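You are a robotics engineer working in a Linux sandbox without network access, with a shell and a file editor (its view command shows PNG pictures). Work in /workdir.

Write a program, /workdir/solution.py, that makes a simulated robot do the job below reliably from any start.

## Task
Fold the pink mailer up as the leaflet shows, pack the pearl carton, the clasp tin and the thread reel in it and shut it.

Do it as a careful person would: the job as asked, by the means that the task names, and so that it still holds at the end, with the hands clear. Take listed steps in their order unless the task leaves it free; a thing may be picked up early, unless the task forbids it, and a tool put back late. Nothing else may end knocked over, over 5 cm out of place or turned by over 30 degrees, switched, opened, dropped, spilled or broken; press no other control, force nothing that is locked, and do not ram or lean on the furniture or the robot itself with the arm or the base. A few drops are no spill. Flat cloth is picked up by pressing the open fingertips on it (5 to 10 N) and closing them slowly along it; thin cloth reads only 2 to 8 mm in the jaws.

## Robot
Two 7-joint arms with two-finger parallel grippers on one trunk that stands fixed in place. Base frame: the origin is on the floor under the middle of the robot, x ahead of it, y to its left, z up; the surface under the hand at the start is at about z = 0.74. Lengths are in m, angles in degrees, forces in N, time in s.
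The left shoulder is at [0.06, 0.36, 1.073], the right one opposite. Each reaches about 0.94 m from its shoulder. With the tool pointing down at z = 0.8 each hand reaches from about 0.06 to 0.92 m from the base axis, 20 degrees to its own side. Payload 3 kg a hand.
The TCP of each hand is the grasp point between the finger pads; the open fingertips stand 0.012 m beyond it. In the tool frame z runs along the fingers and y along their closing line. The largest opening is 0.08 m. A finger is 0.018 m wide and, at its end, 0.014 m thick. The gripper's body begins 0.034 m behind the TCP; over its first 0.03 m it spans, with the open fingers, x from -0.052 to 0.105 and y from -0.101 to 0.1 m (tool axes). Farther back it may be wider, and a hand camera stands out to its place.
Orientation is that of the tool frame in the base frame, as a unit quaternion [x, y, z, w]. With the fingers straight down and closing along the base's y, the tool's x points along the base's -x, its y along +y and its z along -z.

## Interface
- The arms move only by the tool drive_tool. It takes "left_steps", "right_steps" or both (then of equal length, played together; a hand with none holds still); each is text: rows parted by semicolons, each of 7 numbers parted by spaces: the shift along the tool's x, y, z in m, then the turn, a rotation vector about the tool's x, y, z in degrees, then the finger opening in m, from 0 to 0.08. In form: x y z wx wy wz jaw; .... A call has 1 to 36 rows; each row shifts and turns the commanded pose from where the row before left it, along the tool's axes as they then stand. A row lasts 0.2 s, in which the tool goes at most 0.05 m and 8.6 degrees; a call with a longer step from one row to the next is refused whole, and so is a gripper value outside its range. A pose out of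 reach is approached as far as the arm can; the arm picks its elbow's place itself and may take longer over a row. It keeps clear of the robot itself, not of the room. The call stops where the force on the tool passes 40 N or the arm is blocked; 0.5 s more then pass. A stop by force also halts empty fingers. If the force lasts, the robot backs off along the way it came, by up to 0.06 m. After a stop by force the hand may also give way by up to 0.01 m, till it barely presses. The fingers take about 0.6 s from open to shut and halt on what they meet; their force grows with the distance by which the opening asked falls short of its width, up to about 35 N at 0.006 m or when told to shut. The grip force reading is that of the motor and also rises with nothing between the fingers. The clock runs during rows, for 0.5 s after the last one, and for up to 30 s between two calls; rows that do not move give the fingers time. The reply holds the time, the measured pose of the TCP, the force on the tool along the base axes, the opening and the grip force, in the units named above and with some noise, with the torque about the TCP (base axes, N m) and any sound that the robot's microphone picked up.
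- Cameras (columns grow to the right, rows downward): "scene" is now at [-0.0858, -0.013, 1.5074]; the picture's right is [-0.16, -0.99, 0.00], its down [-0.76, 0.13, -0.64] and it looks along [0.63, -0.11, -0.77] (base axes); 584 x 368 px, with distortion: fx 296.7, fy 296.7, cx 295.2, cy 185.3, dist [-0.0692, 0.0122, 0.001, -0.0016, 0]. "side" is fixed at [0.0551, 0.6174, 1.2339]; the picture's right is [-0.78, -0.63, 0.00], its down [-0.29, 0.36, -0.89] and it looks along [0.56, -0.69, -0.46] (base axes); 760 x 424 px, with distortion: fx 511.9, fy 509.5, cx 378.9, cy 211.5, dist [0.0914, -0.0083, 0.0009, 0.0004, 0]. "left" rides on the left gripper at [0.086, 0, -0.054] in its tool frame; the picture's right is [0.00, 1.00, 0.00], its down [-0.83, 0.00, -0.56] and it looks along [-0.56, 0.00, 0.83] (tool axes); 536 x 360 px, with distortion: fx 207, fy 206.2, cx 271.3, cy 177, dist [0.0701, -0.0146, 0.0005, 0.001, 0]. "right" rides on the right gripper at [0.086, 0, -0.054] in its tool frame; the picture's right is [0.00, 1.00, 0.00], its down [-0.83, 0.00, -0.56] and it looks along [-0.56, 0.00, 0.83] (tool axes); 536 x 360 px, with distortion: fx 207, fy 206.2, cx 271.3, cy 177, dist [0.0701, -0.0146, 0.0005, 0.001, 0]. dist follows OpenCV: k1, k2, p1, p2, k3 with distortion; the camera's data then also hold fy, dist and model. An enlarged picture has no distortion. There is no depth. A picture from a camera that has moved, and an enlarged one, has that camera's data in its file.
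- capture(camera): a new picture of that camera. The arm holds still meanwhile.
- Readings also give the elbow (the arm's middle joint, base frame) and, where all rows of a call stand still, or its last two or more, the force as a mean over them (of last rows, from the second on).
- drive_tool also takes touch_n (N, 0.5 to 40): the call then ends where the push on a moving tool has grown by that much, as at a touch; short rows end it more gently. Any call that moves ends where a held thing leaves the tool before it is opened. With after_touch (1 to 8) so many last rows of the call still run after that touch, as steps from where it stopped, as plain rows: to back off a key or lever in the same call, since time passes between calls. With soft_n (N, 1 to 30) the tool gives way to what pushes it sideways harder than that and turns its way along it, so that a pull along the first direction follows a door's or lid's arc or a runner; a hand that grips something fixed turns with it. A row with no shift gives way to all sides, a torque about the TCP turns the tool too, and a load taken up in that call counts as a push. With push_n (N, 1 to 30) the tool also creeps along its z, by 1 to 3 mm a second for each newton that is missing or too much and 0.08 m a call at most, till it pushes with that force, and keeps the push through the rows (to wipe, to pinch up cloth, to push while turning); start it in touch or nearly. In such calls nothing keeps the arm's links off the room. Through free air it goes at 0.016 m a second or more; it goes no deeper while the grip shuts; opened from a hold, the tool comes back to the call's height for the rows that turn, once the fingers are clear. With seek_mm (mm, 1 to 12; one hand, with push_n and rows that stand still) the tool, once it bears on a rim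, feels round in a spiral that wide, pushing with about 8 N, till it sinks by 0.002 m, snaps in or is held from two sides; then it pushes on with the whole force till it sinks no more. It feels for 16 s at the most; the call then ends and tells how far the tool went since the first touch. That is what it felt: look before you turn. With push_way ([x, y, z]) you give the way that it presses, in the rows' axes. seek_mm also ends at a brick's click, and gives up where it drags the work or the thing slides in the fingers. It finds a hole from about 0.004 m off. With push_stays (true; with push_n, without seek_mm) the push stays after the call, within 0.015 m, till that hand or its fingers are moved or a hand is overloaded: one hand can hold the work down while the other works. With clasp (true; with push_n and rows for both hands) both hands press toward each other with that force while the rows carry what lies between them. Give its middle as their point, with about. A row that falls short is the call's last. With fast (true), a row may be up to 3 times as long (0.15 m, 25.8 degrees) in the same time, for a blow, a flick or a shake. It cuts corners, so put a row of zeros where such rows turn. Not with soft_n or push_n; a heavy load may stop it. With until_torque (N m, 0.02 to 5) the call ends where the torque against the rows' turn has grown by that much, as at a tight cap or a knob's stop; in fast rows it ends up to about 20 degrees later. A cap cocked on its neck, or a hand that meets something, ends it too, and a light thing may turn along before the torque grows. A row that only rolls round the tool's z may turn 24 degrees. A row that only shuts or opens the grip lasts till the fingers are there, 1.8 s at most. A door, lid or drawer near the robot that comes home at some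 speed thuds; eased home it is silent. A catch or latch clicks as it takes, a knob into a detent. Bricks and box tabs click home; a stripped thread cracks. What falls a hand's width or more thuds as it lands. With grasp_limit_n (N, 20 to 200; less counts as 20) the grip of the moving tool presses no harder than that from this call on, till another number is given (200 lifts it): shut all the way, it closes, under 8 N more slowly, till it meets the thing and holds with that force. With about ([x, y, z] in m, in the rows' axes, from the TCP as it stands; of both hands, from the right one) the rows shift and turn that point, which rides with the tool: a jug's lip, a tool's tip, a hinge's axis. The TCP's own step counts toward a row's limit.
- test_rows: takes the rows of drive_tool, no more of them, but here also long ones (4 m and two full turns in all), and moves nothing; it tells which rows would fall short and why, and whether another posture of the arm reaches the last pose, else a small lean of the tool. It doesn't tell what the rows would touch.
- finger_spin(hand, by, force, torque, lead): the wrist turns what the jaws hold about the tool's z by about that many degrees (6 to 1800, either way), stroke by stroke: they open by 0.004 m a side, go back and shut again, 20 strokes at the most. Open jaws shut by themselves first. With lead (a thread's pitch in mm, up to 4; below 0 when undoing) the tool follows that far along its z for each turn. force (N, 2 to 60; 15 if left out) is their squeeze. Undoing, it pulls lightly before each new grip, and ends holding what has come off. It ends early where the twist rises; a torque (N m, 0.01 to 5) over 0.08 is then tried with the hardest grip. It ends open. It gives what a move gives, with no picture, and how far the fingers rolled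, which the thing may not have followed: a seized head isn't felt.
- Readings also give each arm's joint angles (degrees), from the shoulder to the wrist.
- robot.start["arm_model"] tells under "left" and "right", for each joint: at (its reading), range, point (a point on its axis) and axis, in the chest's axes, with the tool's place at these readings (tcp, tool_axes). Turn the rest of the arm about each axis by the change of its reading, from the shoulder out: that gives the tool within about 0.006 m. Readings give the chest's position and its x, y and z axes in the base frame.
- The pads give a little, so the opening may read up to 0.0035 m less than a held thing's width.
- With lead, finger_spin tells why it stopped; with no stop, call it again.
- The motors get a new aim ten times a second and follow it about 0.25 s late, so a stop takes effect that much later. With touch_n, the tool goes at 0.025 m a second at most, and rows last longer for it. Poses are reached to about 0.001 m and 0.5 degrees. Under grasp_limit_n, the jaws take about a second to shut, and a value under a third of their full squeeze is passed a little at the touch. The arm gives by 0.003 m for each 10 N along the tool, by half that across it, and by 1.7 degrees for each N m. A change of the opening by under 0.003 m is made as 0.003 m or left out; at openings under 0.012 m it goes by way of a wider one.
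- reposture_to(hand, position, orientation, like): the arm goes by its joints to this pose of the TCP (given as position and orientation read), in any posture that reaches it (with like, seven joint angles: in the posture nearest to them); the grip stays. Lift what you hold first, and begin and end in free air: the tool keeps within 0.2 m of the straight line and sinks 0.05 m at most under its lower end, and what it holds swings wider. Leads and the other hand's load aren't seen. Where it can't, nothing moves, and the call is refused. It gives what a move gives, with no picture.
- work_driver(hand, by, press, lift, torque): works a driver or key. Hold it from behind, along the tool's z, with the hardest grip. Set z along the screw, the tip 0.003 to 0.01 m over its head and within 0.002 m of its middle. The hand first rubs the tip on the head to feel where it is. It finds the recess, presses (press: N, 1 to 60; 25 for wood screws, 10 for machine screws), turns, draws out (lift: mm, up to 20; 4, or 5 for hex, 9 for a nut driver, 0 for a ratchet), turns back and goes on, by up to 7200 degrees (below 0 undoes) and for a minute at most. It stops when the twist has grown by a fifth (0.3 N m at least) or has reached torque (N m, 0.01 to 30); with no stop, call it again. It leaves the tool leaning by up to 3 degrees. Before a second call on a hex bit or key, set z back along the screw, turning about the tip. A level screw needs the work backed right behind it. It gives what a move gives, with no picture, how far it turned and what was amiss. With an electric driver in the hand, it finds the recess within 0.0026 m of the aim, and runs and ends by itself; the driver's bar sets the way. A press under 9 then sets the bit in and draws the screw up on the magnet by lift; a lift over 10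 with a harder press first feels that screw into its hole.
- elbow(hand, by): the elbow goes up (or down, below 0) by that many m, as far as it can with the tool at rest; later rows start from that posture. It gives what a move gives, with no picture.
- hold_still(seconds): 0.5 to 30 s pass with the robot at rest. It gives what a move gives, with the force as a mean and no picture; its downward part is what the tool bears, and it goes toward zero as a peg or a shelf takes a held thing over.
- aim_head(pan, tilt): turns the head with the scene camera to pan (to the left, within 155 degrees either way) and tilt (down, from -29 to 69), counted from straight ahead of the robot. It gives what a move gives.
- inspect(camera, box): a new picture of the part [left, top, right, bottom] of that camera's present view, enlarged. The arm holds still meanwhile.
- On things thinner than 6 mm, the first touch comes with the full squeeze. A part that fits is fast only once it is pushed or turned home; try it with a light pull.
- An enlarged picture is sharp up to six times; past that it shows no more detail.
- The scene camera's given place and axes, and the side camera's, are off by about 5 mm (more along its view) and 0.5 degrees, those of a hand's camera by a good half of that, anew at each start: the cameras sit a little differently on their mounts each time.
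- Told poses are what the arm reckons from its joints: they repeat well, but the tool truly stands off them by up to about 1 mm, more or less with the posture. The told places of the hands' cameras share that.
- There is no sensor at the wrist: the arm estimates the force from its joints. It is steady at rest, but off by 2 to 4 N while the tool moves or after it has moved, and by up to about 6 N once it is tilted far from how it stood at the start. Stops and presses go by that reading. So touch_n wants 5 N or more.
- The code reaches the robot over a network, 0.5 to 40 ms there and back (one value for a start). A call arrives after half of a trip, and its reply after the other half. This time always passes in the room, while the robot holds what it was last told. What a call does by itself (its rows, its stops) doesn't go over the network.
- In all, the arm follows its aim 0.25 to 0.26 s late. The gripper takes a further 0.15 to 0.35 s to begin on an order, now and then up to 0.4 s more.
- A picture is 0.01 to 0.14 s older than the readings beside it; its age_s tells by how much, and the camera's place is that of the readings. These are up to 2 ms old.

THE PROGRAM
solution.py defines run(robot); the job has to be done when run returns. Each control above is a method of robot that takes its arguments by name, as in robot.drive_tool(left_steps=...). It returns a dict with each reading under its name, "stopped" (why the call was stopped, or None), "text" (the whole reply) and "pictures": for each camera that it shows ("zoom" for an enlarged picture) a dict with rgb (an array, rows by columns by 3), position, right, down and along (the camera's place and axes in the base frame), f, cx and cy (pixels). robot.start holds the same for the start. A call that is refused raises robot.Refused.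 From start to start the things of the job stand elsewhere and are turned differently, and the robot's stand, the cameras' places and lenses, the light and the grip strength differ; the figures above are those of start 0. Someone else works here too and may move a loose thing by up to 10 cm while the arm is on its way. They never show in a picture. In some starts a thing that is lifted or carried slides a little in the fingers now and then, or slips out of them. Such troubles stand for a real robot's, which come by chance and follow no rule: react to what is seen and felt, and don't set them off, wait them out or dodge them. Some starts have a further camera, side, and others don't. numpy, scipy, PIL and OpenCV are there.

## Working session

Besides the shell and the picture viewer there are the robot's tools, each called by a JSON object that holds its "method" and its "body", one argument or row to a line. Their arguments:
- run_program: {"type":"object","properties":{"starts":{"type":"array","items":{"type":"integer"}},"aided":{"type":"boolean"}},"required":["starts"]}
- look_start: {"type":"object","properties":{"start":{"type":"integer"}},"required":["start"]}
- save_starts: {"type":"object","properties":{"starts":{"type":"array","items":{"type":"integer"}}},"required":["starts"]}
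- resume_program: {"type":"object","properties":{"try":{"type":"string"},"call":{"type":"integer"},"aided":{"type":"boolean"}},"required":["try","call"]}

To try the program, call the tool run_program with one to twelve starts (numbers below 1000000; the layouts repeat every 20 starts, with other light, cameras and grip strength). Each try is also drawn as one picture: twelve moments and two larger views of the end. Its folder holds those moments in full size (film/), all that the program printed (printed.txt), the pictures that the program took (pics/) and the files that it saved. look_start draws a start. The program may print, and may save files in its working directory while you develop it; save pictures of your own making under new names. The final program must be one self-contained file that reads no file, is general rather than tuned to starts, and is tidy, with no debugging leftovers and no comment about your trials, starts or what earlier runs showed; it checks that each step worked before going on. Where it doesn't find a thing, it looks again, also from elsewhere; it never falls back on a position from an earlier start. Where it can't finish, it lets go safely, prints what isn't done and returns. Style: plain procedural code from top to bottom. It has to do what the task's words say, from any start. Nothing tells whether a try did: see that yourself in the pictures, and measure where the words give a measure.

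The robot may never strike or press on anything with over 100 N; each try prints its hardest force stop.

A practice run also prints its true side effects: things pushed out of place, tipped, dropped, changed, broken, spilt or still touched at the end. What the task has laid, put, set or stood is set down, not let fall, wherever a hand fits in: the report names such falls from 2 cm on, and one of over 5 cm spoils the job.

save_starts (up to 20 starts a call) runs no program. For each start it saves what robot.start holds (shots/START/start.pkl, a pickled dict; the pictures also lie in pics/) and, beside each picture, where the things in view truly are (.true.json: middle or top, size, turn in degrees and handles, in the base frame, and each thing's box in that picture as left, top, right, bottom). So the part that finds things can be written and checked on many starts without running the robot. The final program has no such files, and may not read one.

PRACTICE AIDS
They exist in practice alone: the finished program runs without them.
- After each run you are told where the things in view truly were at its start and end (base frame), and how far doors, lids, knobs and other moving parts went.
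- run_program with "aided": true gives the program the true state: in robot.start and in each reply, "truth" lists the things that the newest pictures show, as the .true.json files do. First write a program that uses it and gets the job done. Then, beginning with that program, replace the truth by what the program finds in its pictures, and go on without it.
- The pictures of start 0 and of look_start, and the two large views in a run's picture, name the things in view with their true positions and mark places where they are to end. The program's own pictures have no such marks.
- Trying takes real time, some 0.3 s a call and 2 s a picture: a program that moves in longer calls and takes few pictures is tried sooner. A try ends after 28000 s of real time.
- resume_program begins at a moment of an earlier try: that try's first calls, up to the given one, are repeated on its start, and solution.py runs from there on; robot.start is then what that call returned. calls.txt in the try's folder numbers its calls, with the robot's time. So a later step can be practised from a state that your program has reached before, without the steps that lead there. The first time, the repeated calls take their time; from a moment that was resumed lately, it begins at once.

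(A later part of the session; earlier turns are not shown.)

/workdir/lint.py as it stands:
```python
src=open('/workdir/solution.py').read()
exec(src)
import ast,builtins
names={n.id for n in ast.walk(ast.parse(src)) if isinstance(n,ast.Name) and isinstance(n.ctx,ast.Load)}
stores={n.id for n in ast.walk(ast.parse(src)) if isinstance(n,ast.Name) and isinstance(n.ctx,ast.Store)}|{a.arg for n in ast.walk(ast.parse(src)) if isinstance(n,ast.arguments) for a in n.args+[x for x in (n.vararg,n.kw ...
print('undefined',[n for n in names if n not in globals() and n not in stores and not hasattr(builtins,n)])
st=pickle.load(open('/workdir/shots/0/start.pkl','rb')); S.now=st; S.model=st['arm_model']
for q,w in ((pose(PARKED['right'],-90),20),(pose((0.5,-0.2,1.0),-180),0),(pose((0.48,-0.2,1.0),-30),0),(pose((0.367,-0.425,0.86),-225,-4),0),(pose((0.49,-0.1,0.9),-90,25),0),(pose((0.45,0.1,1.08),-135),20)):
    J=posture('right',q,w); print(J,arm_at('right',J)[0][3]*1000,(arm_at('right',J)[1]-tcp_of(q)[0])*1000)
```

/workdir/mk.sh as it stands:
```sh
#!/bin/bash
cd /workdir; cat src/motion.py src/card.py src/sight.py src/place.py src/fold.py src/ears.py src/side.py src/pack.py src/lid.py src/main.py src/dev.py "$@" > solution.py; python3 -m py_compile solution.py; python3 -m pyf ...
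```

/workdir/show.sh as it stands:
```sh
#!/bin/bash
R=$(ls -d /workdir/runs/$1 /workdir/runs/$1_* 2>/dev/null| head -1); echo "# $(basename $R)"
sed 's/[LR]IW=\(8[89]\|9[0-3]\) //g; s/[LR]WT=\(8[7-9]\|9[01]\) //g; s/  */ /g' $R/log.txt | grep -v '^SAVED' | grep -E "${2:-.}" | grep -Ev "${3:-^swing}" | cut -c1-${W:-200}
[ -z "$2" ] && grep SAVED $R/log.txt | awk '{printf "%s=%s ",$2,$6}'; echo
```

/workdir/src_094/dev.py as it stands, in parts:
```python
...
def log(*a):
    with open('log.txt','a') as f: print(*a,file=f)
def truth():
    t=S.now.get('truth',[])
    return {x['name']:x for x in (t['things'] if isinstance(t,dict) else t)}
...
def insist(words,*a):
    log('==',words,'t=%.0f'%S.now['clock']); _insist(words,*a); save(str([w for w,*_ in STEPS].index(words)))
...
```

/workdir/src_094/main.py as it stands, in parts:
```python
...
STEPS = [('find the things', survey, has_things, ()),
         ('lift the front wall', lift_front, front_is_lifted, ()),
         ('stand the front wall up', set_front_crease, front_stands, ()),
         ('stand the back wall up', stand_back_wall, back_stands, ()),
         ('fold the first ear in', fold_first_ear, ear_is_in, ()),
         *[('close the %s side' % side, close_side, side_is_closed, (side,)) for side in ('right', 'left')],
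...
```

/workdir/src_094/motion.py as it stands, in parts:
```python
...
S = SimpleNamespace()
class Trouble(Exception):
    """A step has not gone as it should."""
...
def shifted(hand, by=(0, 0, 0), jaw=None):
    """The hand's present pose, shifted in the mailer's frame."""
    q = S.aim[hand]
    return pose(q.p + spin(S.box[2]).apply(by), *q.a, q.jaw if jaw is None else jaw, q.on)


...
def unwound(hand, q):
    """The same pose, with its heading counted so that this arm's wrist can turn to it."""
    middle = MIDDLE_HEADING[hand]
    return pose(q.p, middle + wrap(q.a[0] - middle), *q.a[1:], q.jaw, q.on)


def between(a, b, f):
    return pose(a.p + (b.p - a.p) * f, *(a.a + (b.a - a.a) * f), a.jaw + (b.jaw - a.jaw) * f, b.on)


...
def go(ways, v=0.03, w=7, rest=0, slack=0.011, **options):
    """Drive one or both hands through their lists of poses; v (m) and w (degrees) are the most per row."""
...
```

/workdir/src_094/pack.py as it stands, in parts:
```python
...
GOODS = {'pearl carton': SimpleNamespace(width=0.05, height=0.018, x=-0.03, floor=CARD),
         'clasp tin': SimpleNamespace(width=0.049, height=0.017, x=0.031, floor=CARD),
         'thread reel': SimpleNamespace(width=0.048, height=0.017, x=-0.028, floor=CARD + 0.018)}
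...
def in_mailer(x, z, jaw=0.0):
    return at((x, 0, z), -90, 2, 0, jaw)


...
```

View /workdir/pics/a.png

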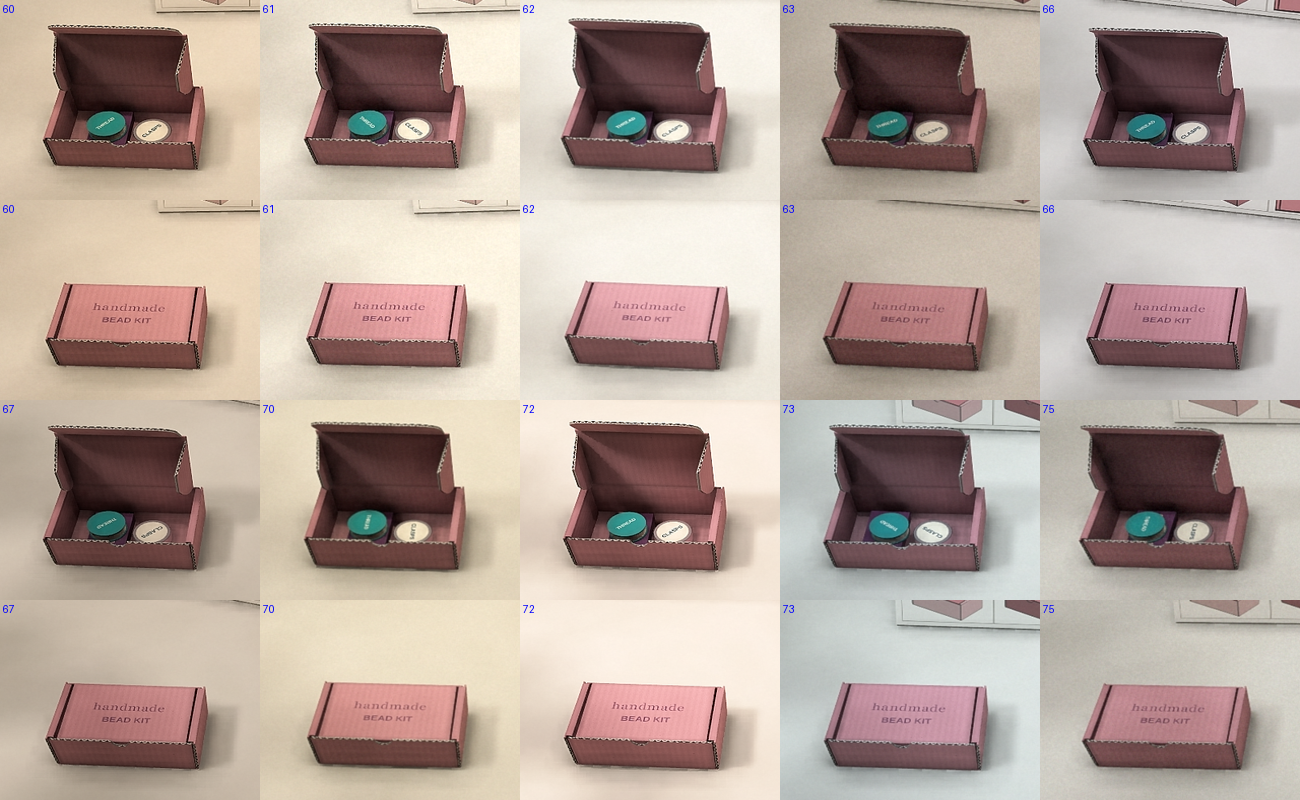

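```bash
cd /workdir && cat > exp/sab.py <<'EOF'

PLAN={}
def once(key):
    if PLAN.pop(key,None): log('SABOTAGE',key); return True
_status=status
def status(tag='',hands='lr'):
    _status(tag,hands)
    if once((S.step,tag)): raise Trouble('forced')
_put=put_good
def put_good(name):
    if once(name):
        way={'pearl carton':[shifted('right',(0,0,0.034)),in_mailer(0.26,0.05)],'clasp tin':[shifted('right',(0,0,0.034)),between(shifted('right',(0,0,0.034)),unwound('right',in_mailer(0.26,0.05)),0.3)],
             'thread reel':[shifted('right',(0,0,0.034)),in_mailer(0.26,0.05),in_mailer(0.24,0.05),in_mailer(0.15,0.095)]}[name]
        go({'right':way},v=0.02); go({'right':shifted('right',jaw=0.07)},rest=3); go({'right':shifted('right',jaw=0)},rest=4)
        raise Trouble('forced drop')
    _put(name)
def job():
    yaw=round(truth()['pink mailer']['yaw'])
    keys={-86:[*GOODS,('shut the lid','l48')],-141:[*GOODS,('shut the lid','l80')],
          -52:[('stand the front wall up','up'),('stand the back wall up','a100'),('close the right side','brace'),('fold the flap and the right wing','most')],
          -71:[('lift the front wall','a110'),('fold the first ear in','up'),('close the left side','under'),('fold the left wing','hold'),('shut the lid','l12')]}
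    PLAN.update(dict.fromkeys(keys[min(keys,key=lambda k:abs(k-yaw))],1))
    for step in STEPS:
        S.step=step[0]; insist(*step)
    print('DONE')
EOF
./mk.sh exp/sab.py && python3 lint.py | head -1
```

```text
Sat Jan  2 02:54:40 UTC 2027
undefined []
```

{"method": "run_program", "body": {
  "starts": [80,81,82,93],
  "aided": true
}}

```text
start 80: the program ran to its end; ended at 941 s after 426 calls; force stops 1, the hardest at 47 N; side effects: kit thread was dropped, not set down; thread reel was let fall 9 cm into its place; picture: runs/095_start80/film.png
truly, at the start (base frame, m): pink mailer middle [0.509, 0.07, 0.741], turned -86.0 degrees; pearl carton middle [0.628, -0.228, 0.759], turned -80.0 degrees; pink mailer inside top [0.513, 0.07, 0.743], turned -86.0 degrees; clasp tin middle [0.549, -0.242, 0.758], turned -84.0 degrees; thread reel middle [0.469, -0.242, 0.758], turned -84.0 degrees; beige project board middle [0.549, -0.237, 0.745], turned -84.0 degrees; pink mailer front wall middle [0.424, 0.064, 0.741], turned to 0.0 degrees (shut 90.0, open 0.0); pink mailer right inner wall middle [0.522, -0.119, 0.741], turned to 0.0 degrees (shut 90.0, open 0.0); pink mailer left front ear middle [0.418, 0.172, 0.741], turned to -0.0 degrees (shut 90.0, open 0.0); pink mailer back wall middle [0.595, 0.075, 0.741], turned to -0.0 degrees (shut 90.0, open 0.0); pink mailer left outer wall middle [0.501, 0.189, 0.741], turned to -0.0 degrees (shut 90.0, open 0.0); pink mailer right front ear middle [0.433, -0.045, 0.741], turned to -0.0 degrees (shut 90.0, open 0.0); pink mailer right outer wall middle [0.518, -0.05, 0.741], turned to -0.0 degrees (shut 90.0, open 0.0); pink mailer right wall top middle [0.52, -0.085, 0.741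], turned to 0.0 degrees (shut 90.0, open 0.0); pink mailer left wall top middle [0.499, 0.224, 0.741], turned to 0.0 degrees (shut 90.0, open 0.0); pink mailer left back ear middle [0.586, 0.184, 0.741], turned to 0.0 degrees (shut 90.0, open 0.0)
truly, at the end (base frame, m): pink mailer middle [0.506, 0.201, 0.741], turned -80.0 degrees; pearl carton middle [0.51, 0.229, 0.752], turned -169.0 degrees; pink mailer inside top [0.51, 0.201, 0.743], turned -80.0 degrees; clasp tin middle [0.519, 0.174, 0.751], turned -33.0 degrees; thread reel middle [0.496, 0.055, 0.748], turned -38.0 degrees; pink mailer right lid wing middle [0.581, 0.113, 0.857], turned to -8.2 degrees (shut 90.0, open 0.0); pink mailer right wall top middle [0.521, 0.117, 0.805], turned to 90.0 degrees (shut 90.0, open 0.0); pink mailer right outer wall middle [0.522, 0.114, 0.773], turned to 89.6 degrees (shut 90.0, open 0.0); pink mailer right inner wall middle [0.521, 0.121, 0.774], turned to 89.3 degrees (shut 90.0, open 0.0); pink mailer right front ear middle [0.491, 0.112, 0.772], turned to 89.5 degrees (shut 90.0, open 0.0); pink mailer right back ear middle [0.551, 0.122, 0.772], turned to 89.5 degrees (shut 90.0, open 0.0); pink mailer lid middle [0.56, 0.211, 0.857], turned to -1.1 degrees (shut 90.0, open 0.0); pink mailer tuck flap middle [0.561, 0.211, 0.937], turned to 0.9 degrees (shut 90.0, open 0.0); pink mailer front wall middle [0.453, 0.191, 0.773], turned to 89.4 degrees (shut 90.0, open 0.0); pink mailer back wall middle [0.559, 0.21, 0.773], turned to 90.2 degrees (shut 90.0, open 0.0); beige project board middle [0.55, -0.237, 0.745], turned -84.0 degrees
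truly, parts that move: pink mailer front wall turns from 90 (shut) to 0 (open) degrees: 0 at the start, 0 to 128.8 on the way, 89.4 at the end; pink mailer right inner wall turns from 90 (shut) to 0 (open) degrees: 0 at the start, 0 to 99.8 on the way, 89.3 at the end; pink mailer left front ear turns from 90 (shut) to 0 (open) degrees: -0 at the start, -0 to 143 on the way, 89.5 at the end; pink mailer back wall turns from 90 (shut) to 0 (open) degrees: -0 at the start, -0 to 136.4 on the way, 90.2 at the end; pink mailer left outer wall turns from 90 (shut) to 0 (open) degrees: -0 at the start, -0 to 90.4 on the way, 89.6 at the end; pink mailer right front ear turns from 90 (shut) to 0 (open) degrees: -0 at the start, -0 to 151.2 on the way, 89.5 at the end; pink mailer right outer wall turns from 90 (shut) to 0 (open) degrees: -0 at the start, -0.2 to 90.4 on the way, 89.6 at the end; pink mailer right wall top turns from 90 (shut) to 0 (open) degrees: 0 at the start, -0.1 to 98.6 on the way, 90 at the end
Pressing the tabs in: the inner wall does not stand upright
Trying to pack the pearl carton: forced drop
Trying to pack the clasp tin: the clasp tin is not in the jaws
Trying to pack the clasp tin: forced drop
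Trying to pack the clasp tin: stopped in row 2 (right hand): the held thing left the tool; the commanded pose is now the measured one
Trying to pack the thread reel: forced drop
Trying to pack the thread reel: stopped in row 7 (right hand): the force on the tool changed by as much as was asked; the commanded pose now lies on the row's line, as far along as the tool got
Trying to pack the thread reel: stopped in row 7 (right hand): the force on the tool changed by as much as was asked; the commanded pose now lies on the row's line, as far along as the tool got
Trying to pack the thread reel: stopped in row 4 (right hand): the force on the tool passed its limit at 47 N (the readings are from after the stop); the commanded pose is now the measured one

start 81: the program ran to its end; ended at 1079 s after 438 calls; force stops 0; side effects: none; picture: runs/095_start81/film.png
truly, at the start (base frame, m): pink mailer middle [0.502, 0.123, 0.741], turned -52.0 degrees; pearl carton middle [0.445, -0.362, 0.759], turned -175.0 degrees; pink mailer inside top [0.505, 0.125, 0.743], turned -52.0 degrees; clasp tin middle [0.439, -0.282, 0.758], turned -179.0 degrees; thread reel middle [0.446, -0.202, 0.758], turned -179.0 degrees; teal t-shirt middle [0.706, -0.462, 0.776], its own corners (two of the hem, then the upper outer ends) [[0.71, -0.541, 0.745], [0.702, -0.469, 0.745], [0.804, -0.412, 0.745], [0.629, -0.516, 0.745]], the middle of its top edge [0.729, -0.378, 0.749], 20% lying open; white basket middle [0.715, -0.465, 0.782], turned 0.0 degrees; pink mailer front wall middle [0.435, 0.07, 0.741], turned to 0.0 degrees (shut 90.0, open 0.0); beige project board middle [0.444, -0.282, 0.745], turned -179.0 degrees; pink mailer right front ear middle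 [0.504, -0.015, 0.741], turned to -0.0 degrees (shut 90.0, open 0.0); pink mailer right outer wall middle [0.577, 0.029, 0.741], turned to -0.0 degrees (shut 90.0, open 0.0); pink mailer right wall top middle [0.598, 0.001, 0.741], turned to 0.0 degrees (shut 90.0, open 0.0); pink mailer back wall middle [0.569, 0.176, 0.741], turned to -0.0 degrees (shut 90.0, open 0.0); pink mailer left front ear middle [0.369, 0.156, 0.741], turned to -0.0 degrees (shut 90.0, open 0.0); pink mailer left outer wall middle [0.427, 0.217, 0.741], turned to -0.0 degrees (shut 90.0, open 0.0); pink mailer right back ear middle [0.636, 0.09, 0.741], turned to 0.0 degrees (shut 90.0, open 0.0)
truly, at the end (base frame, m): pink mailer middle [0.505, 0.212, 0.741], turned -85.0 degrees; pearl carton middle [0.503, 0.24, 0.752], turned -173.0 degrees; pink mailer inside top [0.509, 0.212, 0.743], turned -85.0 degrees; clasp tin middle [0.507, 0.185, 0.751], turned -130.0 degrees; thread reel middle [0.502, 0.242, 0.769], turned -128.0 degrees; beige project board middle [0.444, -0.282, 0.745], turned -179.0 degrees; pink mailer left wall top middle [0.498, 0.297, 0.805], turned to 89.6 degrees (shut 90.0, open 0.0); pink mailer right wall top middle [0.513, 0.127, 0.805], turned to 89.6 degrees (shut 90.0, open 0.0); pink mailer left outer wall middle [0.498, 0.3, 0.773], turned to 89.6 degrees (shut 90.0, open 0.0); pink mailer left back ear middle [0.527, 0.3, 0.771], turned to 89.5 degrees (shut 90.0, open 0.0); pink mailer right outer wall middle [0.513, 0.124, 0.773], turned to 89.6 degrees (shut 90.0, open 0.0); pink mailer right front ear middle [0.483, 0.125, 0.772], turned to 89.5 degrees (shut 90.0, open 0.0); pink mailer left inner wall middle [0.498, 0.293, 0.774], turned to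 89.8 degrees (shut 90.0, open 0.0); pink mailer left front ear middle [0.467, 0.294, 0.772], turned to 89.5 degrees (shut 90.0, open 0.0); pink mailer left lid wing middle [0.5, 0.285, 0.779], turned to 98.6 degrees (shut 90.0, open 0.0); pink mailer right inner wall middle [0.513, 0.131, 0.774], turned to 89.7 degrees (shut 90.0, open 0.0)
truly, parts that move: pink mailer front wall turns from 90 (shut) to 0 (open) degrees: 0 at the start, 0 to 128.7 on the way, 89.4 at the end; pink mailer right front ear turns from 90 (shut) to 0 (open) degrees: -0 at the start, -0 to 151.1 on the way, 89.5 at the end; pink mailer right outer wall turns from 90 (shut) to 0 (open) degrees: -0 at the start, -0.3 to 90.4 on the way, 89.6 at the end; pink mailer right wall top turns from 90 (shut) to 0 (open) degrees: 0 at the start, -0.1 to 98.4 on the way, 89.6 at the end; pink mailer back wall turns from 90 (shut) to 0 (open) degrees: -0 at the start, -0 to 136.4 on the way, 91 at the end; pink mailer left front ear turns from 90 (shut) to 0 (open) degrees: -0 at the start, -0 to 141.7 on the way, 89.5 at the end; pink mailer left outer wall turns from 90 (shut) to 0 (open) degrees: -0 at the start, -0 to 90.4 on the way, 89.6 at the end; pink mailer right back ear turns from 90 (shut) to 0 (open) degrees: 0 at the start, -2.6 to 132.6 on the way, 89.5 at the end
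Trying to stand the front wall up: forced
Trying to stand the back wall up: forced
Trying to close the right side: forced
Trying to fold the flap and the right wing: forced
DONE

start 82: the program ran to its end; ended at 1088 s after 435 calls; force stops 0; side effects: none; picture: runs/095_start82/film.png
truly, at the start (base frame, m): pink mailer middle [0.602, 0.192, 0.741], turned -71.0 degrees; pearl carton middle [0.641, -0.178, 0.759], turned -83.0 degrees; pink mailer inside top [0.606, 0.194, 0.743], turned -71.0 degrees; clasp tin middle [0.561, -0.187, 0.758], turned -87.0 degrees; thread reel middle [0.481, -0.183, 0.758], turned -87.0 degrees; pink mailer front wall middle [0.522, 0.164, 0.741], turned to 0.0 degrees (shut 90.0, open 0.0); pink mailer left front ear middle [0.487, 0.267, 0.741], turned to -0.0 degrees (shut 90.0, open 0.0); beige project board middle [0.561, -0.182, 0.745], turned -87.0 degrees; pink mailer right front ear middle [0.559, 0.062, 0.741], turned to -0.0 degrees (shut 90.0, open 0.0); pink mailer left outer wall middle [0.562, 0.306, 0.741], turned to -0.0 degrees (shut 90.0, open 0.0); pink mailer right outer wall middle [0.642, 0.079, 0.741], turned to -0.0 degrees (shut 90.0, open 0.0); pink mailer back wall middle [0.683, 0.221, 0.741], turned to -0.0 degrees (shut 90.0, open 0.0); pink mailer left wall top middle [0.551, 0.338, 0.741], turned to 0.0 degrees (shut 90.0, open 0.0); pink mailer right wall top middle [0.654, 0.046, 0.741], turned to 0.0 degrees (shut 90.0, open 0.0); pink mailer left back ear middle [0.646, 0.323, 0.741], turned to 0.0 degrees (shut 90.0, open 0.0); pink mailer left inner wall middle [0.539, 0.371, 0.741], turned to 0.0 degrees (shut 90.0, open 0.0)
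truly, at the end (base frame, m): pink mailer middle [0.528, 0.204, 0.741], turned -88.0 degrees; pearl carton middle [0.525, 0.232, 0.752], turned -176.0 degrees; pink mailer inside top [0.532, 0.204, 0.743], turned -88.0 degrees; clasp tin middle [0.529, 0.178, 0.751], turned -42.0 degrees; thread reel middle [0.525, 0.233, 0.769], turned -39.0 degrees; beige project board middle [0.561, -0.182, 0.745], turned -87.0 degrees; pink mailer right wall top middle [0.531, 0.119, 0.805], turned to 89.6 degrees (shut 90.0, open 0.0); pink mailer left wall top middle [0.525, 0.289, 0.804], turned to 90.6 degrees (shut 90.0, open 0.0); pink mailer right outer wall middle [0.531, 0.116, 0.773], turned to 89.6 degrees (shut 90.0, open 0.0); pink mailer right front ear middle [0.501, 0.118, 0.772], turned to 89.5 degrees (shut 90.0, open 0.0); pink mailer right inner wall middle [0.531, 0.123, 0.774], turned to 89.7 degrees (shut 90.0, open 0.0); pink mailer right back ear middle [0.561, 0.12, 0.771], turned to 89.5 degrees (shut 90.0, open 0.0); pink mailer right lid wing middle [0.532, 0.13, 0.779], turned to 97.5 degrees (shut 90.0, open 0.0); pink mailer left outer wall middle [0.525, 0.293, 0.773], turned to 89.6 degrees (shut 90.0, open 0.0); pink mailer left front ear middle [0.495, 0.288, 0.772], turned to 89.5 degrees (shut 90.0, open 0.0); pink mailer left inner wall middle [0.526, 0.285, 0.773], turned to 88.7 degrees (shut 90.0, open 0.0)
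truly, parts that move: pink mailer front wall turns from 90 (shut) to 0 (open) degrees: 0 at the start, 0 to 128.6 on the way, 89.3 at the end; pink mailer left front ear turns from 90 (shut) to 0 (open) degrees: -0 at the start, -0 to 141.6 on the way, 89.5 at the end; pink mailer right front ear turns from 90 (shut) to 0 (open) degrees: -0 at the start, -0 to 150.6 on the way, 89.5 at the end; pink mailer left outer wall turns from 90 (shut) to 0 (open) degrees: -0 at the start, -0 to 90.4 on the way, 89.6 at the end; pink mailer right outer wall turns from 90 (shut) to 0 (open) degrees: -0 at the start, -0.2 to 90.4 on the way, 89.6 at the end; pink mailer back wall turns from 90 (shut) to 0 (open) degrees: -0 at the start, -0.4 to 136.2 on the way, 91 at the end; pink mailer left wall top turns from 90 (shut) to 0 (open) degrees: 0 at the start, 0 to 99 on the way, 90.6 at the end; pink mailer right wall top turns from 90 (shut) to 0 (open) degrees: 0 at the start, 0 to 98.1 on the way, 89.6 at the end
Trying to lift the front wall: forced
Trying to fold the first ear in: forced
Trying to close the left side: forced
Trying to fold the left wing: forced
Trying to shut the lid: forced
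DONE

start 93: the program ran to its end; ended at 929 s after 407 calls; force stops 2, the hardest at 43 N; side effects: kit thread was dropped, not set down; thread reel was let fall 8 cm into its place; picture: runs/095_start93/film.png
truly, at the start (base frame, m): pink mailer middle [0.44, 0.034, 0.741], turned -141.0 degrees; pearl carton middle [0.345, -0.266, 0.759], turned 13.0 degrees; pink mailer inside top [0.443, 0.031, 0.743], turned -141.0 degrees; clasp tin middle [0.363, -0.344, 0.758], turned 9.0 degrees; thread reel middle [0.367, -0.425, 0.758], turned 9.0 degrees; teal t-shirt middle [0.656, -0.512, 0.776], its own corners (two of the hem, then the upper outer ends) [[0.66, -0.591, 0.745], [0.652, -0.519, 0.745], [0.754, -0.462, 0.745], [0.579, -0.566, 0.745]], the middle of its top edge [0.679, -0.428, 0.749], 20% lying open; white basket middle [0.665, -0.515, 0.782], turned 0.0 degrees; beige project board middle [0.358, -0.345, 0.745], turned 9.0 degrees; pink mailer left lid wing middle [0.625, -0.033, 0.741], turned to 0.0 degrees (shut 90.0, open 0.0); pink mailer left back ear middle [0.577, 0.038, 0.741], turned to 0.0 degrees (shut 90.0, open 0.0); pink mailer back wall middle [0.494, -0.032, 0.741], turned to -0.0 degrees (shut 90.0, open 0.0); pink mailer lid middle [0.548, -0.097, 0.741], turned to -0.0 degrees (shut 90.0, open 0.0); pink mailer left outer wall middle [0.533, 0.11, 0.741], turned to -0.0 degrees (shut 90.0, open 0.0); pink mailer tuck flap middle [0.599, -0.159, 0.741], turned to -0.0 degrees (shut 90.0, open 0.0); pink mailer left wall top middle [0.56, 0.132, 0.741], turned to 0.0 degrees (shut 90.0, open 0.0); mailer leaflet middle [0.837, 0.048, 0.873], turned -90.0 degrees
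truly, at the end (base frame, m): pink mailer middle [0.501, 0.205, 0.741], turned -81.0 degrees; pearl carton middle [0.505, 0.232, 0.752], turned 8.0 degrees; pink mailer inside top [0.505, 0.206, 0.743], turned -81.0 degrees; clasp tin middle [0.508, 0.18, 0.751], turned 96.0 degrees; thread reel middle [0.49, 0.058, 0.748], turned 10.0 degrees; pink mailer right lid wing middle [0.575, 0.115, 0.857], turned to -10.2 degrees (shut 90.0, open 0.0); pink mailer right wall top middle [0.514, 0.121, 0.805], turned to 88.8 degrees (shut 90.0, open 0.0); pink mailer right outer wall middle [0.515, 0.117, 0.773], turned to 89.6 degrees (shut 90.0, open 0.0); pink mailer right inner wall middle [0.514, 0.125, 0.774], turned to 90.5 degrees (shut 90.0, open 0.0); pink mailer right front ear middle [0.484, 0.116, 0.772], turned to 89.5 degrees (shut 90.0, open 0.0); pink mailer right back ear middle [0.544, 0.125, 0.772], turned to 89.5 degrees (shut 90.0, open 0.0); pink mailer lid middle [0.556, 0.213, 0.857], turned to -1.2 degrees (shut 90.0, open 0.0); pink mailer tuck flap middle [0.557, 0.214, 0.937], turned to 0.9 degrees (shut 90.0, open 0.0); pink mailer front wall middle [0.448, 0.197, 0.773], turned to 89.4 degrees (shut 90.0, open 0.0); pink mailer back wall middle [0.555, 0.213, 0.773], turned to 89.9 degrees (shut 90.0, open 0.0); pink mailer left wall top middle [0.488, 0.289, 0.805], turned to 90.3 degrees (shut 90.0, open 0.0)
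truly, parts that move: pink mailer left lid wing turns from 90 (shut) to 0 (open) degrees: 0 at the start, -0.6 to 0.2 on the way, -0.6 at the end; pink mailer left back ear turns from 90 (shut) to 0 (open) degrees: 0 at the start, -1.2 to 135.5 on the way, 89.5 at the end; pink mailer back wall turns from 90 (shut) to 0 (open) degrees: -0 at the start, -0 to 136.8 on the way, 89.9 at the end; pink mailer lid turns from 90 (shut) to 0 (open) degrees: -0 at the start, -1.2 to 9.9 on the way, -1.2 at the end; pink mailer left outer wall turns from 90 (shut) to 0 (open) degrees: -0 at the start, -0 to 90.4 on the way, 89.6 at the end; pink mailer tuck flap turns from 90 (shut) to 0 (open) degrees: -0 at the start, -0 to 3.1 on the way, 0.9 at the end; pink mailer left wall top turns from 90 (shut) to 0 (open) degrees: 0 at the start, -0.1 to 98.8 on the way, 90.3 at the end; pink mailer right lid wing turns from 90 (shut) to 0 (open) degrees: 0 at the start, -22.1 to 0.2 on the way, -10.2 at the end
Trying to pack the pearl carton: forced drop
Trying to pack the clasp tin: forced drop
Trying to pack the thread reel: stopped in row 4 (right hand): the force on the tool passed its limit at 40 N (the readings are from after the stop); the commanded pose is now the measured one
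Trying to pack the thread reel: forced drop
Trying to pack the thread reel: stopped in row 7 (right hand): the force on the tool changed by as much as was asked; the commanded pose now lies on the row's line, as far along as the tool got
Trying to pack the thread reel: stopped in row 4 (right hand): the force on the tool passed its limit at 43 N (the readings are from after the stop); the commanded pose is now the measured one
```

```bash
cd /workdir && cp final_094.py solution.py && for s in 80 93 81 82; do W=150 ./show.sh 095_start$s 'SABOT|TROUBLE|GOOD|^side|Error' | sed 's/array//; s/\[.insist.*//'; done
```

```text
# 095_start80
GOOD pearl carton 0.79 [ 617. -218. 100.] [ 627. -228. 100.] (([ 628., -228., 759.]), -80.0)
SABOTAGE pearl carton
TROUBLE forced drop ['pack:1124']
GOOD pearl carton 0.82 [483. -56. 0.] [483. -58. 0.] (([493., -58., 749.]), -179.0)
GOOD clasp tin 0.73 [ 539. -232. 0.] [ 549. -242. 0.] (([ 550., -242., 758.]), -84.0)
TROUBLE the clasp tin is not in the jaws ['pack:1121']
GOOD clasp tin 0.73 [ 623. -208. 0.] [ 623. -208. 0.] (([ 625., -208., 758.]), -83.0)
SABOTAGE clasp tin
TROUBLE forced drop ['pack:1124']
GOOD clasp tin 0.58 [ 575. -136. 0.] [ 579. -140. 0.] (([ 587., -139., 748.]), -94.0)
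TROUBLE stopped in row 2 (right hand): the held thing left the tool; the commanded pose is now the measured one ['pack:1124', 'put_good:1544', 'put_go
GOOD clasp tin 0.71 [ 567. -130. 0.] [ 573. -128. 0.] (([ 579., -132., 748.]), -91.0)
GOOD thread reel 0.93 [ 461. -230. 0.] [ 469. -242. 0.] (([ 470., -242., 758.]), -84.0)
SABOTAGE thread reel
TROUBLE forced drop ['pack:1124']
GOOD thread reel 0.83 [487. 56. 0.] [487. 52. 0.] (([496., 55., 748.]), -38.0)
TROUBLE stopped in row 7 (right hand): the force on the tool changed by as much as was asked; the commanded pose now lies on the row's line, as far al
GOOD thread reel 0.90 [487. 56. 0.] [489. 48. 0.] (([496., 55., 748.]), -38.0)
TROUBLE stopped in row 7 (right hand): the force on the tool changed by as much as was asked; the commanded pose now lies on the row's line, as far al
GOOD thread reel 0.90 [487. 56. 0.] [491. 58. 0.] (([496., 55., 748.]), -38.0)
TROUBLE stopped in row 4 (right hand): the force on the tool passed its limit at 47 N (the readings are from after the stop); the commanded pose is no
TROUBLE four tries to pack the thread reel have failed ['job:1552', 'insist:1490']

# 095_start93
GOOD pearl carton 0.82 [ 359. -266. 12.] [ 343. -266. 12.] (([ 345., -266., 759.]), 13.0)
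SABOTAGE pearl carton
TROUBLE forced drop ['pack:1124']
GOOD pearl carton 0.78 [485. -50. 0.] [487. -54. 4.] (([495., -55., 749.]), 2.0)
GOOD clasp tin 0.76 [ 379. -346. 0.] [ 361. -344. 0.] (([ 363., -344., 758.]), 9.0)
SABOTAGE clasp tin
TROUBLE forced drop ['pack:1124']
GOOD clasp tin 0.65 [ 431. -244. 0.] [ 431. -252. 0.] (([ 438., -251., 748.]), 90.0)
GOOD thread reel 0.93 [ 381. -426. 0.] [ 367. -424. 0.] (([ 367., -425., 758.]), 9.0)
TROUBLE stopped in row 4 (right hand): the force on the tool passed its limit at 40 N (the readings are from after the stop); the commanded pose is no
GOOD thread reel 0.89 [ 369. -422. 0.] [ 367. -422. 0.] (([ 367., -425., 758.]), 9.0)
SABOTAGE thread reel
TROUBLE forced drop ['pack:1124']
GOOD thread reel 0.90 [479. 60. 0.] [481. 54. 0.] (([490., 58., 748.]), 10.0)
TROUBLE stopped in row 7 (right hand): the force on the tool changed by as much as was asked; the commanded pose now lies on the row's line, as far al
GOOD thread reel 0.90 [479. 60. 0.] [485. 62. 0.] (([490., 58., 748.]), 10.0)
TROUBLE stopped in row 4 (right hand): the force on the tool passed its limit at 43 N (the readings are from after the stop); the commanded pose is no
TROUBLE four tries to pack the thread reel have failed ['job:1552', 'insist:1490']

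# 095_start81
SABOTAGE ('stand the front wall up', 'up')
TROUBLE forced ['set_front_crease:779', 'take_front:763']
SABOTAGE ('stand the back wall up', 'a100')
TROUBLE forced ['stand_back_wall:1283', 'raise_lid:831']
SABOTAGE ('close the right side', 'brace')
TROUBLE forced ['close_side:1307', 'brace:909']
GOOD pearl carton 0.81 [ 439. -358. 4.] [ 445. -362. 4.] (([ 445., -362., 759.]), -175.0)
GOOD clasp tin 0.80 [ 435. -280. 0.] [ 439. -280. 0.] (([ 439., -282., 758.]), -179.0)
GOOD thread reel 0.94 [ 443. -200. 0.] [ 447. -200. 0.] (([ 446., -202., 758.]), -179.0)
SABOTAGE ('fold the flap and the right wing', 'most')
TROUBLE forced ['crease_right_flaps:1335', 'crease_wing:1199']
side 90.76924091042144

# 095_start82
SABOTAGE ('lift the front wall', 'a110')
TROUBLE forced ['lift_front:1264', 'raise_front_wall:737']
SABOTAGE ('fold the first ear in', 'up')
TROUBLE forced ['fold_first_ear:1291', 'take_front:763']
SABOTAGE ('close the left side', 'under')
TROUBLE forced ['close_side:1317', 'raise_side_wall:955']
GOOD pearl carton 0.81 [ 633. -172. 96.] [ 641. -176. 96.] (([ 641., -178., 759.]), -83.0)
GOOD clasp tin 0.71 [ 553. -182. 0.] [ 563. -186. 0.] (([ 561., -187., 758.]), -87.0)
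GOOD thread reel 0.94 [ 475. -178. 0.] [ 483. -180. 0.] (([ 481., -182., 758.]), -87.0)
SABOTAGE ('fold the left wing', 'hold')
TROUBLE forced ['crease_left_wing:1345', 'hold_side:1210']
SABOTAGE ('shut the lid', 'l12')
TROUBLE forced ['shut:1356', 'tuck_in:1223']
side 7.745598636691936
side 90.57548826995716
```

```bash
cd /workdir && cmp solution.py final_094.py && echo same && wc -l solution.py src/*.py && diff -r src src_094 && echo srcsame; cat final.sh; cat mk.sh
```

```text
same
  1364 solution.py
    41 src/card.py
   112 src/dev.py
    51 src/ears.py
   139 src/fold.py
    95 src/lid.py
   172 src/main.py
   298 src/motion.py
   124 src/pack.py
    74 src/place.py
   133 src/side.py
   289 src/sight.py
  2892 total
srcsame
#!/bin/bash
cd /workdir
cat src/motion.py src/card.py src/sight.py src/place.py src/fold.py src/ears.py src/side.py src/pack.py src/lid.py src/main.py | grep -Ev '^\s*(status|log|compare|save|trouble|note)\(' > solution.py
python3 -m py_compile solution.py
python3 - <<'PY'
import ast,builtins
src=open('/workdir/solution.py').read(); tree=ast.parse(src); g={}; exec(src,g)
loads={n.id for n in ast.walk(tree) if isinstance(n,ast.Name) and isinstance(n.ctx,ast.Load)}
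for f in tree.body:
    if isinstance(f,ast.FunctionDef):
        L={n.id for n in ast.walk(f) if isinstance(n,ast.Name) and isinstance(n.ctx,ast.Load)}
        W={n.id for n in ast.walk(f) if isinstance(n,ast.Name) and isinstance(n.ctx,ast.Store)}|{a.arg for n in ast.walk(f) if isinstance(n,ast.arguments) for a in n.args+[x for x in (n.vararg,n.kwarg) if x]}|{n.name for n in ast.walk(f) if n is not f and isinstance(n,(ast.FunctionDef,ast.ExceptHandler)) and n.name}
        if W-L-{'_'}: print('unused in',f.name,W-L-{'_'})
        u=[n for n in L-W if n not in g and not hasattr(builtins,n)]
        if u: print('undefined in',f.name,u)
print('unused globals',[n for n in g if n not in loads and not n.startswith('__') and n!='run'])
print(len(src.split('\n')),'lines; longer than 140:',[i+1 for i,l in enumerate(src.split('\n')) if len(l)>140])
PY
date
#!/bin/bash
cd /workdir; cat src/motion.py src/card.py src/sight.py src/place.py src/fold.py src/ears.py src/side.py src/pack.py src/lid.py src/main.py src/dev.py "$@" > solution.py; python3 -m py_compile solution.py; python3 -m pyflakes solution.py 2>/dev/null | head; date
```

```bash
cd /workdir && cat src/pack.py; cat exp/sab.py
```

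```text
# The goods

BOARD = 0.01
GRIP_ABOVE = 0.006
GOODS = {'pearl carton': SimpleNamespace(width=0.05, height=0.018, x=-0.03, floor=CARD),
         'clasp tin': SimpleNamespace(width=0.049, height=0.017, x=0.031, floor=CARD),
         'thread reel': SimpleNamespace(width=0.048, height=0.017, x=-0.028, floor=CARD + 0.018)}
LOOKOUTS = ((0.5, -0.2, -180), (0.62, -0.2, -180), (0.48, -0.2, -30), (0.5, -0.1, -90))


def search_good(name):
    """Look for a good all over its part of the table: with the head, then with the hand from one place after another."""
    middle = (S.edge + 0.27, -0.15, TABLE)
    place = find_good(look('scene', middle, 0.36), name, middle, 0.33)
    for x, y, az in LOOKOUTS:
        if place is None:
            swing('right', pose((x, y, TABLE + 0.26), az), 0)
            place = find_good(hand_view(), name, middle, 0.33)
    if place is None:
        raise Trouble('the %s is not to be seen' % name)
    return place


def over_good(name, z, jaw):
    """The jaws across a good. The hand's camera is kept to the side of the table that is free."""
    x, y, yaw = S.places[name]
    heading = -150 + wrap(2 * (yaw + 150)) / 2 if name == 'pearl carton' else -225 + 45 * (S.tries % 3)
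    return pose((x, y, TABLE + z), heading, -4, 0, jaw)


def holds(name):
    return abs(gap('right') + 0.001 - GOODS[name].width) < 0.004


def take_good(name):
    """Hover over a good till the hand's camera has it right below, feel for the floor beside it, and grip it."""
    wide = GOODS[name].width + 0.02
    for _ in range(4):
        last = S.places[name]
        swing('right', over_good(name, 0.12, wide), 0)
        go({'right': over_good(name, 0.12, wide)}, rest=2)
        seen = find_good(look('right'), name, last, 0.16)
        log('GOOD', name, '%.2f' % S.score, last * [1000, 1000, 1], seen if seen is None else seen * [1000, 1000, 1], good_truth(name))
        S.places[name] = search_good(name) if seen is None else seen
        if seen is not None and np.linalg.norm(seen[:2] - last[:2]) < 0.03:
            break
    go({'right': over_good(name, 0.042, wide)}, v=0.02)
    go({'right': over_good(name, BOARD + GRIP_ABOVE, wide)}, v=0.004, touch_n=8)
    go({'right': over_good(name, GRIP_ABOVE, wide)}, v=0.003, rest=1)
    floor = BOARD * (felt('right')[2] > TABLE + GRIP_ABOVE + 0.002)
    status('floor', 'r')
    go({'right': over_good(name, floor + GRIP_ABOVE, wide)})
    go({'right': over_good(name, floor + GRIP_ABOVE, 0)}, rest=7, grasp_limit_n=20)
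    status('grip', 'r')
    if not holds(name):
        raise Trouble('the %s is not in the jaws' % name)


def in_mailer(x, z, jaw=0.0):
    return at((x, 0, z), -90, 2, 0, jaw)


def lower_good(q):
    """Go down till this pose, or till the good bears on something."""
    try:
        go({'right': q}, v=0.005, rest=1, touch_n=8)
    except Trouble:
        log('TOUCH')
        if S.aim['right'].p[2] > TABLE + 0.05:
            raise


def put_good(name):
    """Carry the good low over the table and over the side wall, and let it go as deep down as the hand fits in."""
    good = GOODS[name]
    go({'right': [shifted('right', (0, 0, 0.034)), in_mailer(0.26, 0.05)]}, v=0.02)
    box, _, share = locate(mailer_view(), S.box, [S.angles], ())
    compare('put', box, share, S.angles, ())
    if share > MAILER_SEEN:
        S.box = box
    go({'right': [in_mailer(0.24, 0.05), in_mailer(0.15, 0.095), in_mailer(good.x, 0.095), in_mailer(good.x, 0.075)]}, v=0.02)
    lower_good(in_mailer(good.x, max(0.0225, good.floor + GRIP_ABOVE + 0.003)))
    status('low', 'r')


def open_on(name):
    S.carrying = False
    go({'right': shifted('right', jaw=GOODS[name].width + 0.008)}, rest=4)
    go({'right': at_height('right', 0.125)}, v=0.02)


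def pack(name):
    """Bring a good into the mailer. Should anything stop the hand, the good is set down where it was taken."""
    take_good(name)
    taken, S.carrying = S.aim['right'], True
    try:
        put_good(name)
    except Trouble:
        S.carrying = False
        if holds(name):
            go({'right': [at_height('right', 0.095), over_good(name, 0.095, 0)]}, v=0.02)
            lower_good(taken)
            open_on(name)
        raise
    open_on(name)


def is_packed(name):
    """Look down into the mailer for the good's colour; if it is not there, find where it lies."""
    if np.linalg.norm(S.aim['right'].p - to_base((0, 0, 0.125))) > 0.04:
        find_mailer()
        swing('right', in_mailer(0.26, 0.125), 0)
    go({'right': in_mailer(0, 0.125, 0.07)}, v=0.02, rest=2)
    rgb, grid = from_above(look('right'), S.box[:2] - 0.1, S.box[:2] + 0.1, TABLE + 0.025, 0.002)
    go({'right': shifted('right', (0.2, 0, 0))})
    cover = cv2.blur(colour_of(name, rgb, 0.2).astype(np.float32), (12, 12)).ravel()
    inside = (np.abs(to_box(grid.reshape(-1, 3))[:, :2]) < (0.06, 0.03)).all(1)
    log('INSIDE', name, '%.2f' % cover[inside].max(), good_truth(name))
    if cover[inside].max() > 0.7:
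        return True
    S.places[name] = search_good(name)
    return False

PLAN={}
def once(key):
    if PLAN.pop(key,None): log('SABOTAGE',key); return True
_status=status
def status(tag='',hands='lr'):
    _status(tag,hands)
    if once((S.step,tag)): raise Trouble('forced')
_put=put_good
def put_good(name):
    if once(name):
        way={'pearl carton':[shifted('right',(0,0,0.034)),in_mailer(0.26,0.05)],'clasp tin':[shifted('right',(0,0,0.034)),between(shifted('right',(0,0,0.034)),unwound('right',in_mailer(0.26,0.05)),0.3)],
             'thread reel':[shifted('right',(0,0,0.034)),in_mailer(0.26,0.05),in_mailer(0.24,0.05),in_mailer(0.15,0.095)]}[name]
        go({'right':way},v=0.02); go({'right':shifted('right',jaw=0.07)},rest=3); go({'right':shifted('right',jaw=0)},rest=4)
        raise Trouble('forced drop')
    _put(name)
def job():
    yaw=round(truth()['pink mailer']['yaw'])
    keys={-86:[*GOODS,('shut the lid','l48')],-141:[*GOODS,('shut the lid','l80')],
          -52:[('stand the front wall up','up'),('stand the back wall up','a100'),('close the right side','brace'),('fold the flap and the right wing','most')],
          -71:[('lift the front wall','a110'),('fold the first ear in','up'),('close the left side','under'),('fold the left wing','hold'),('shut the lid','l12')]}
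    PLAN.update(dict.fromkeys(keys[min(keys,key=lambda k:abs(k-yaw))],1))
    for step in STEPS:
        S.step=step[0]; insist(*step)
    print('DONE')
```

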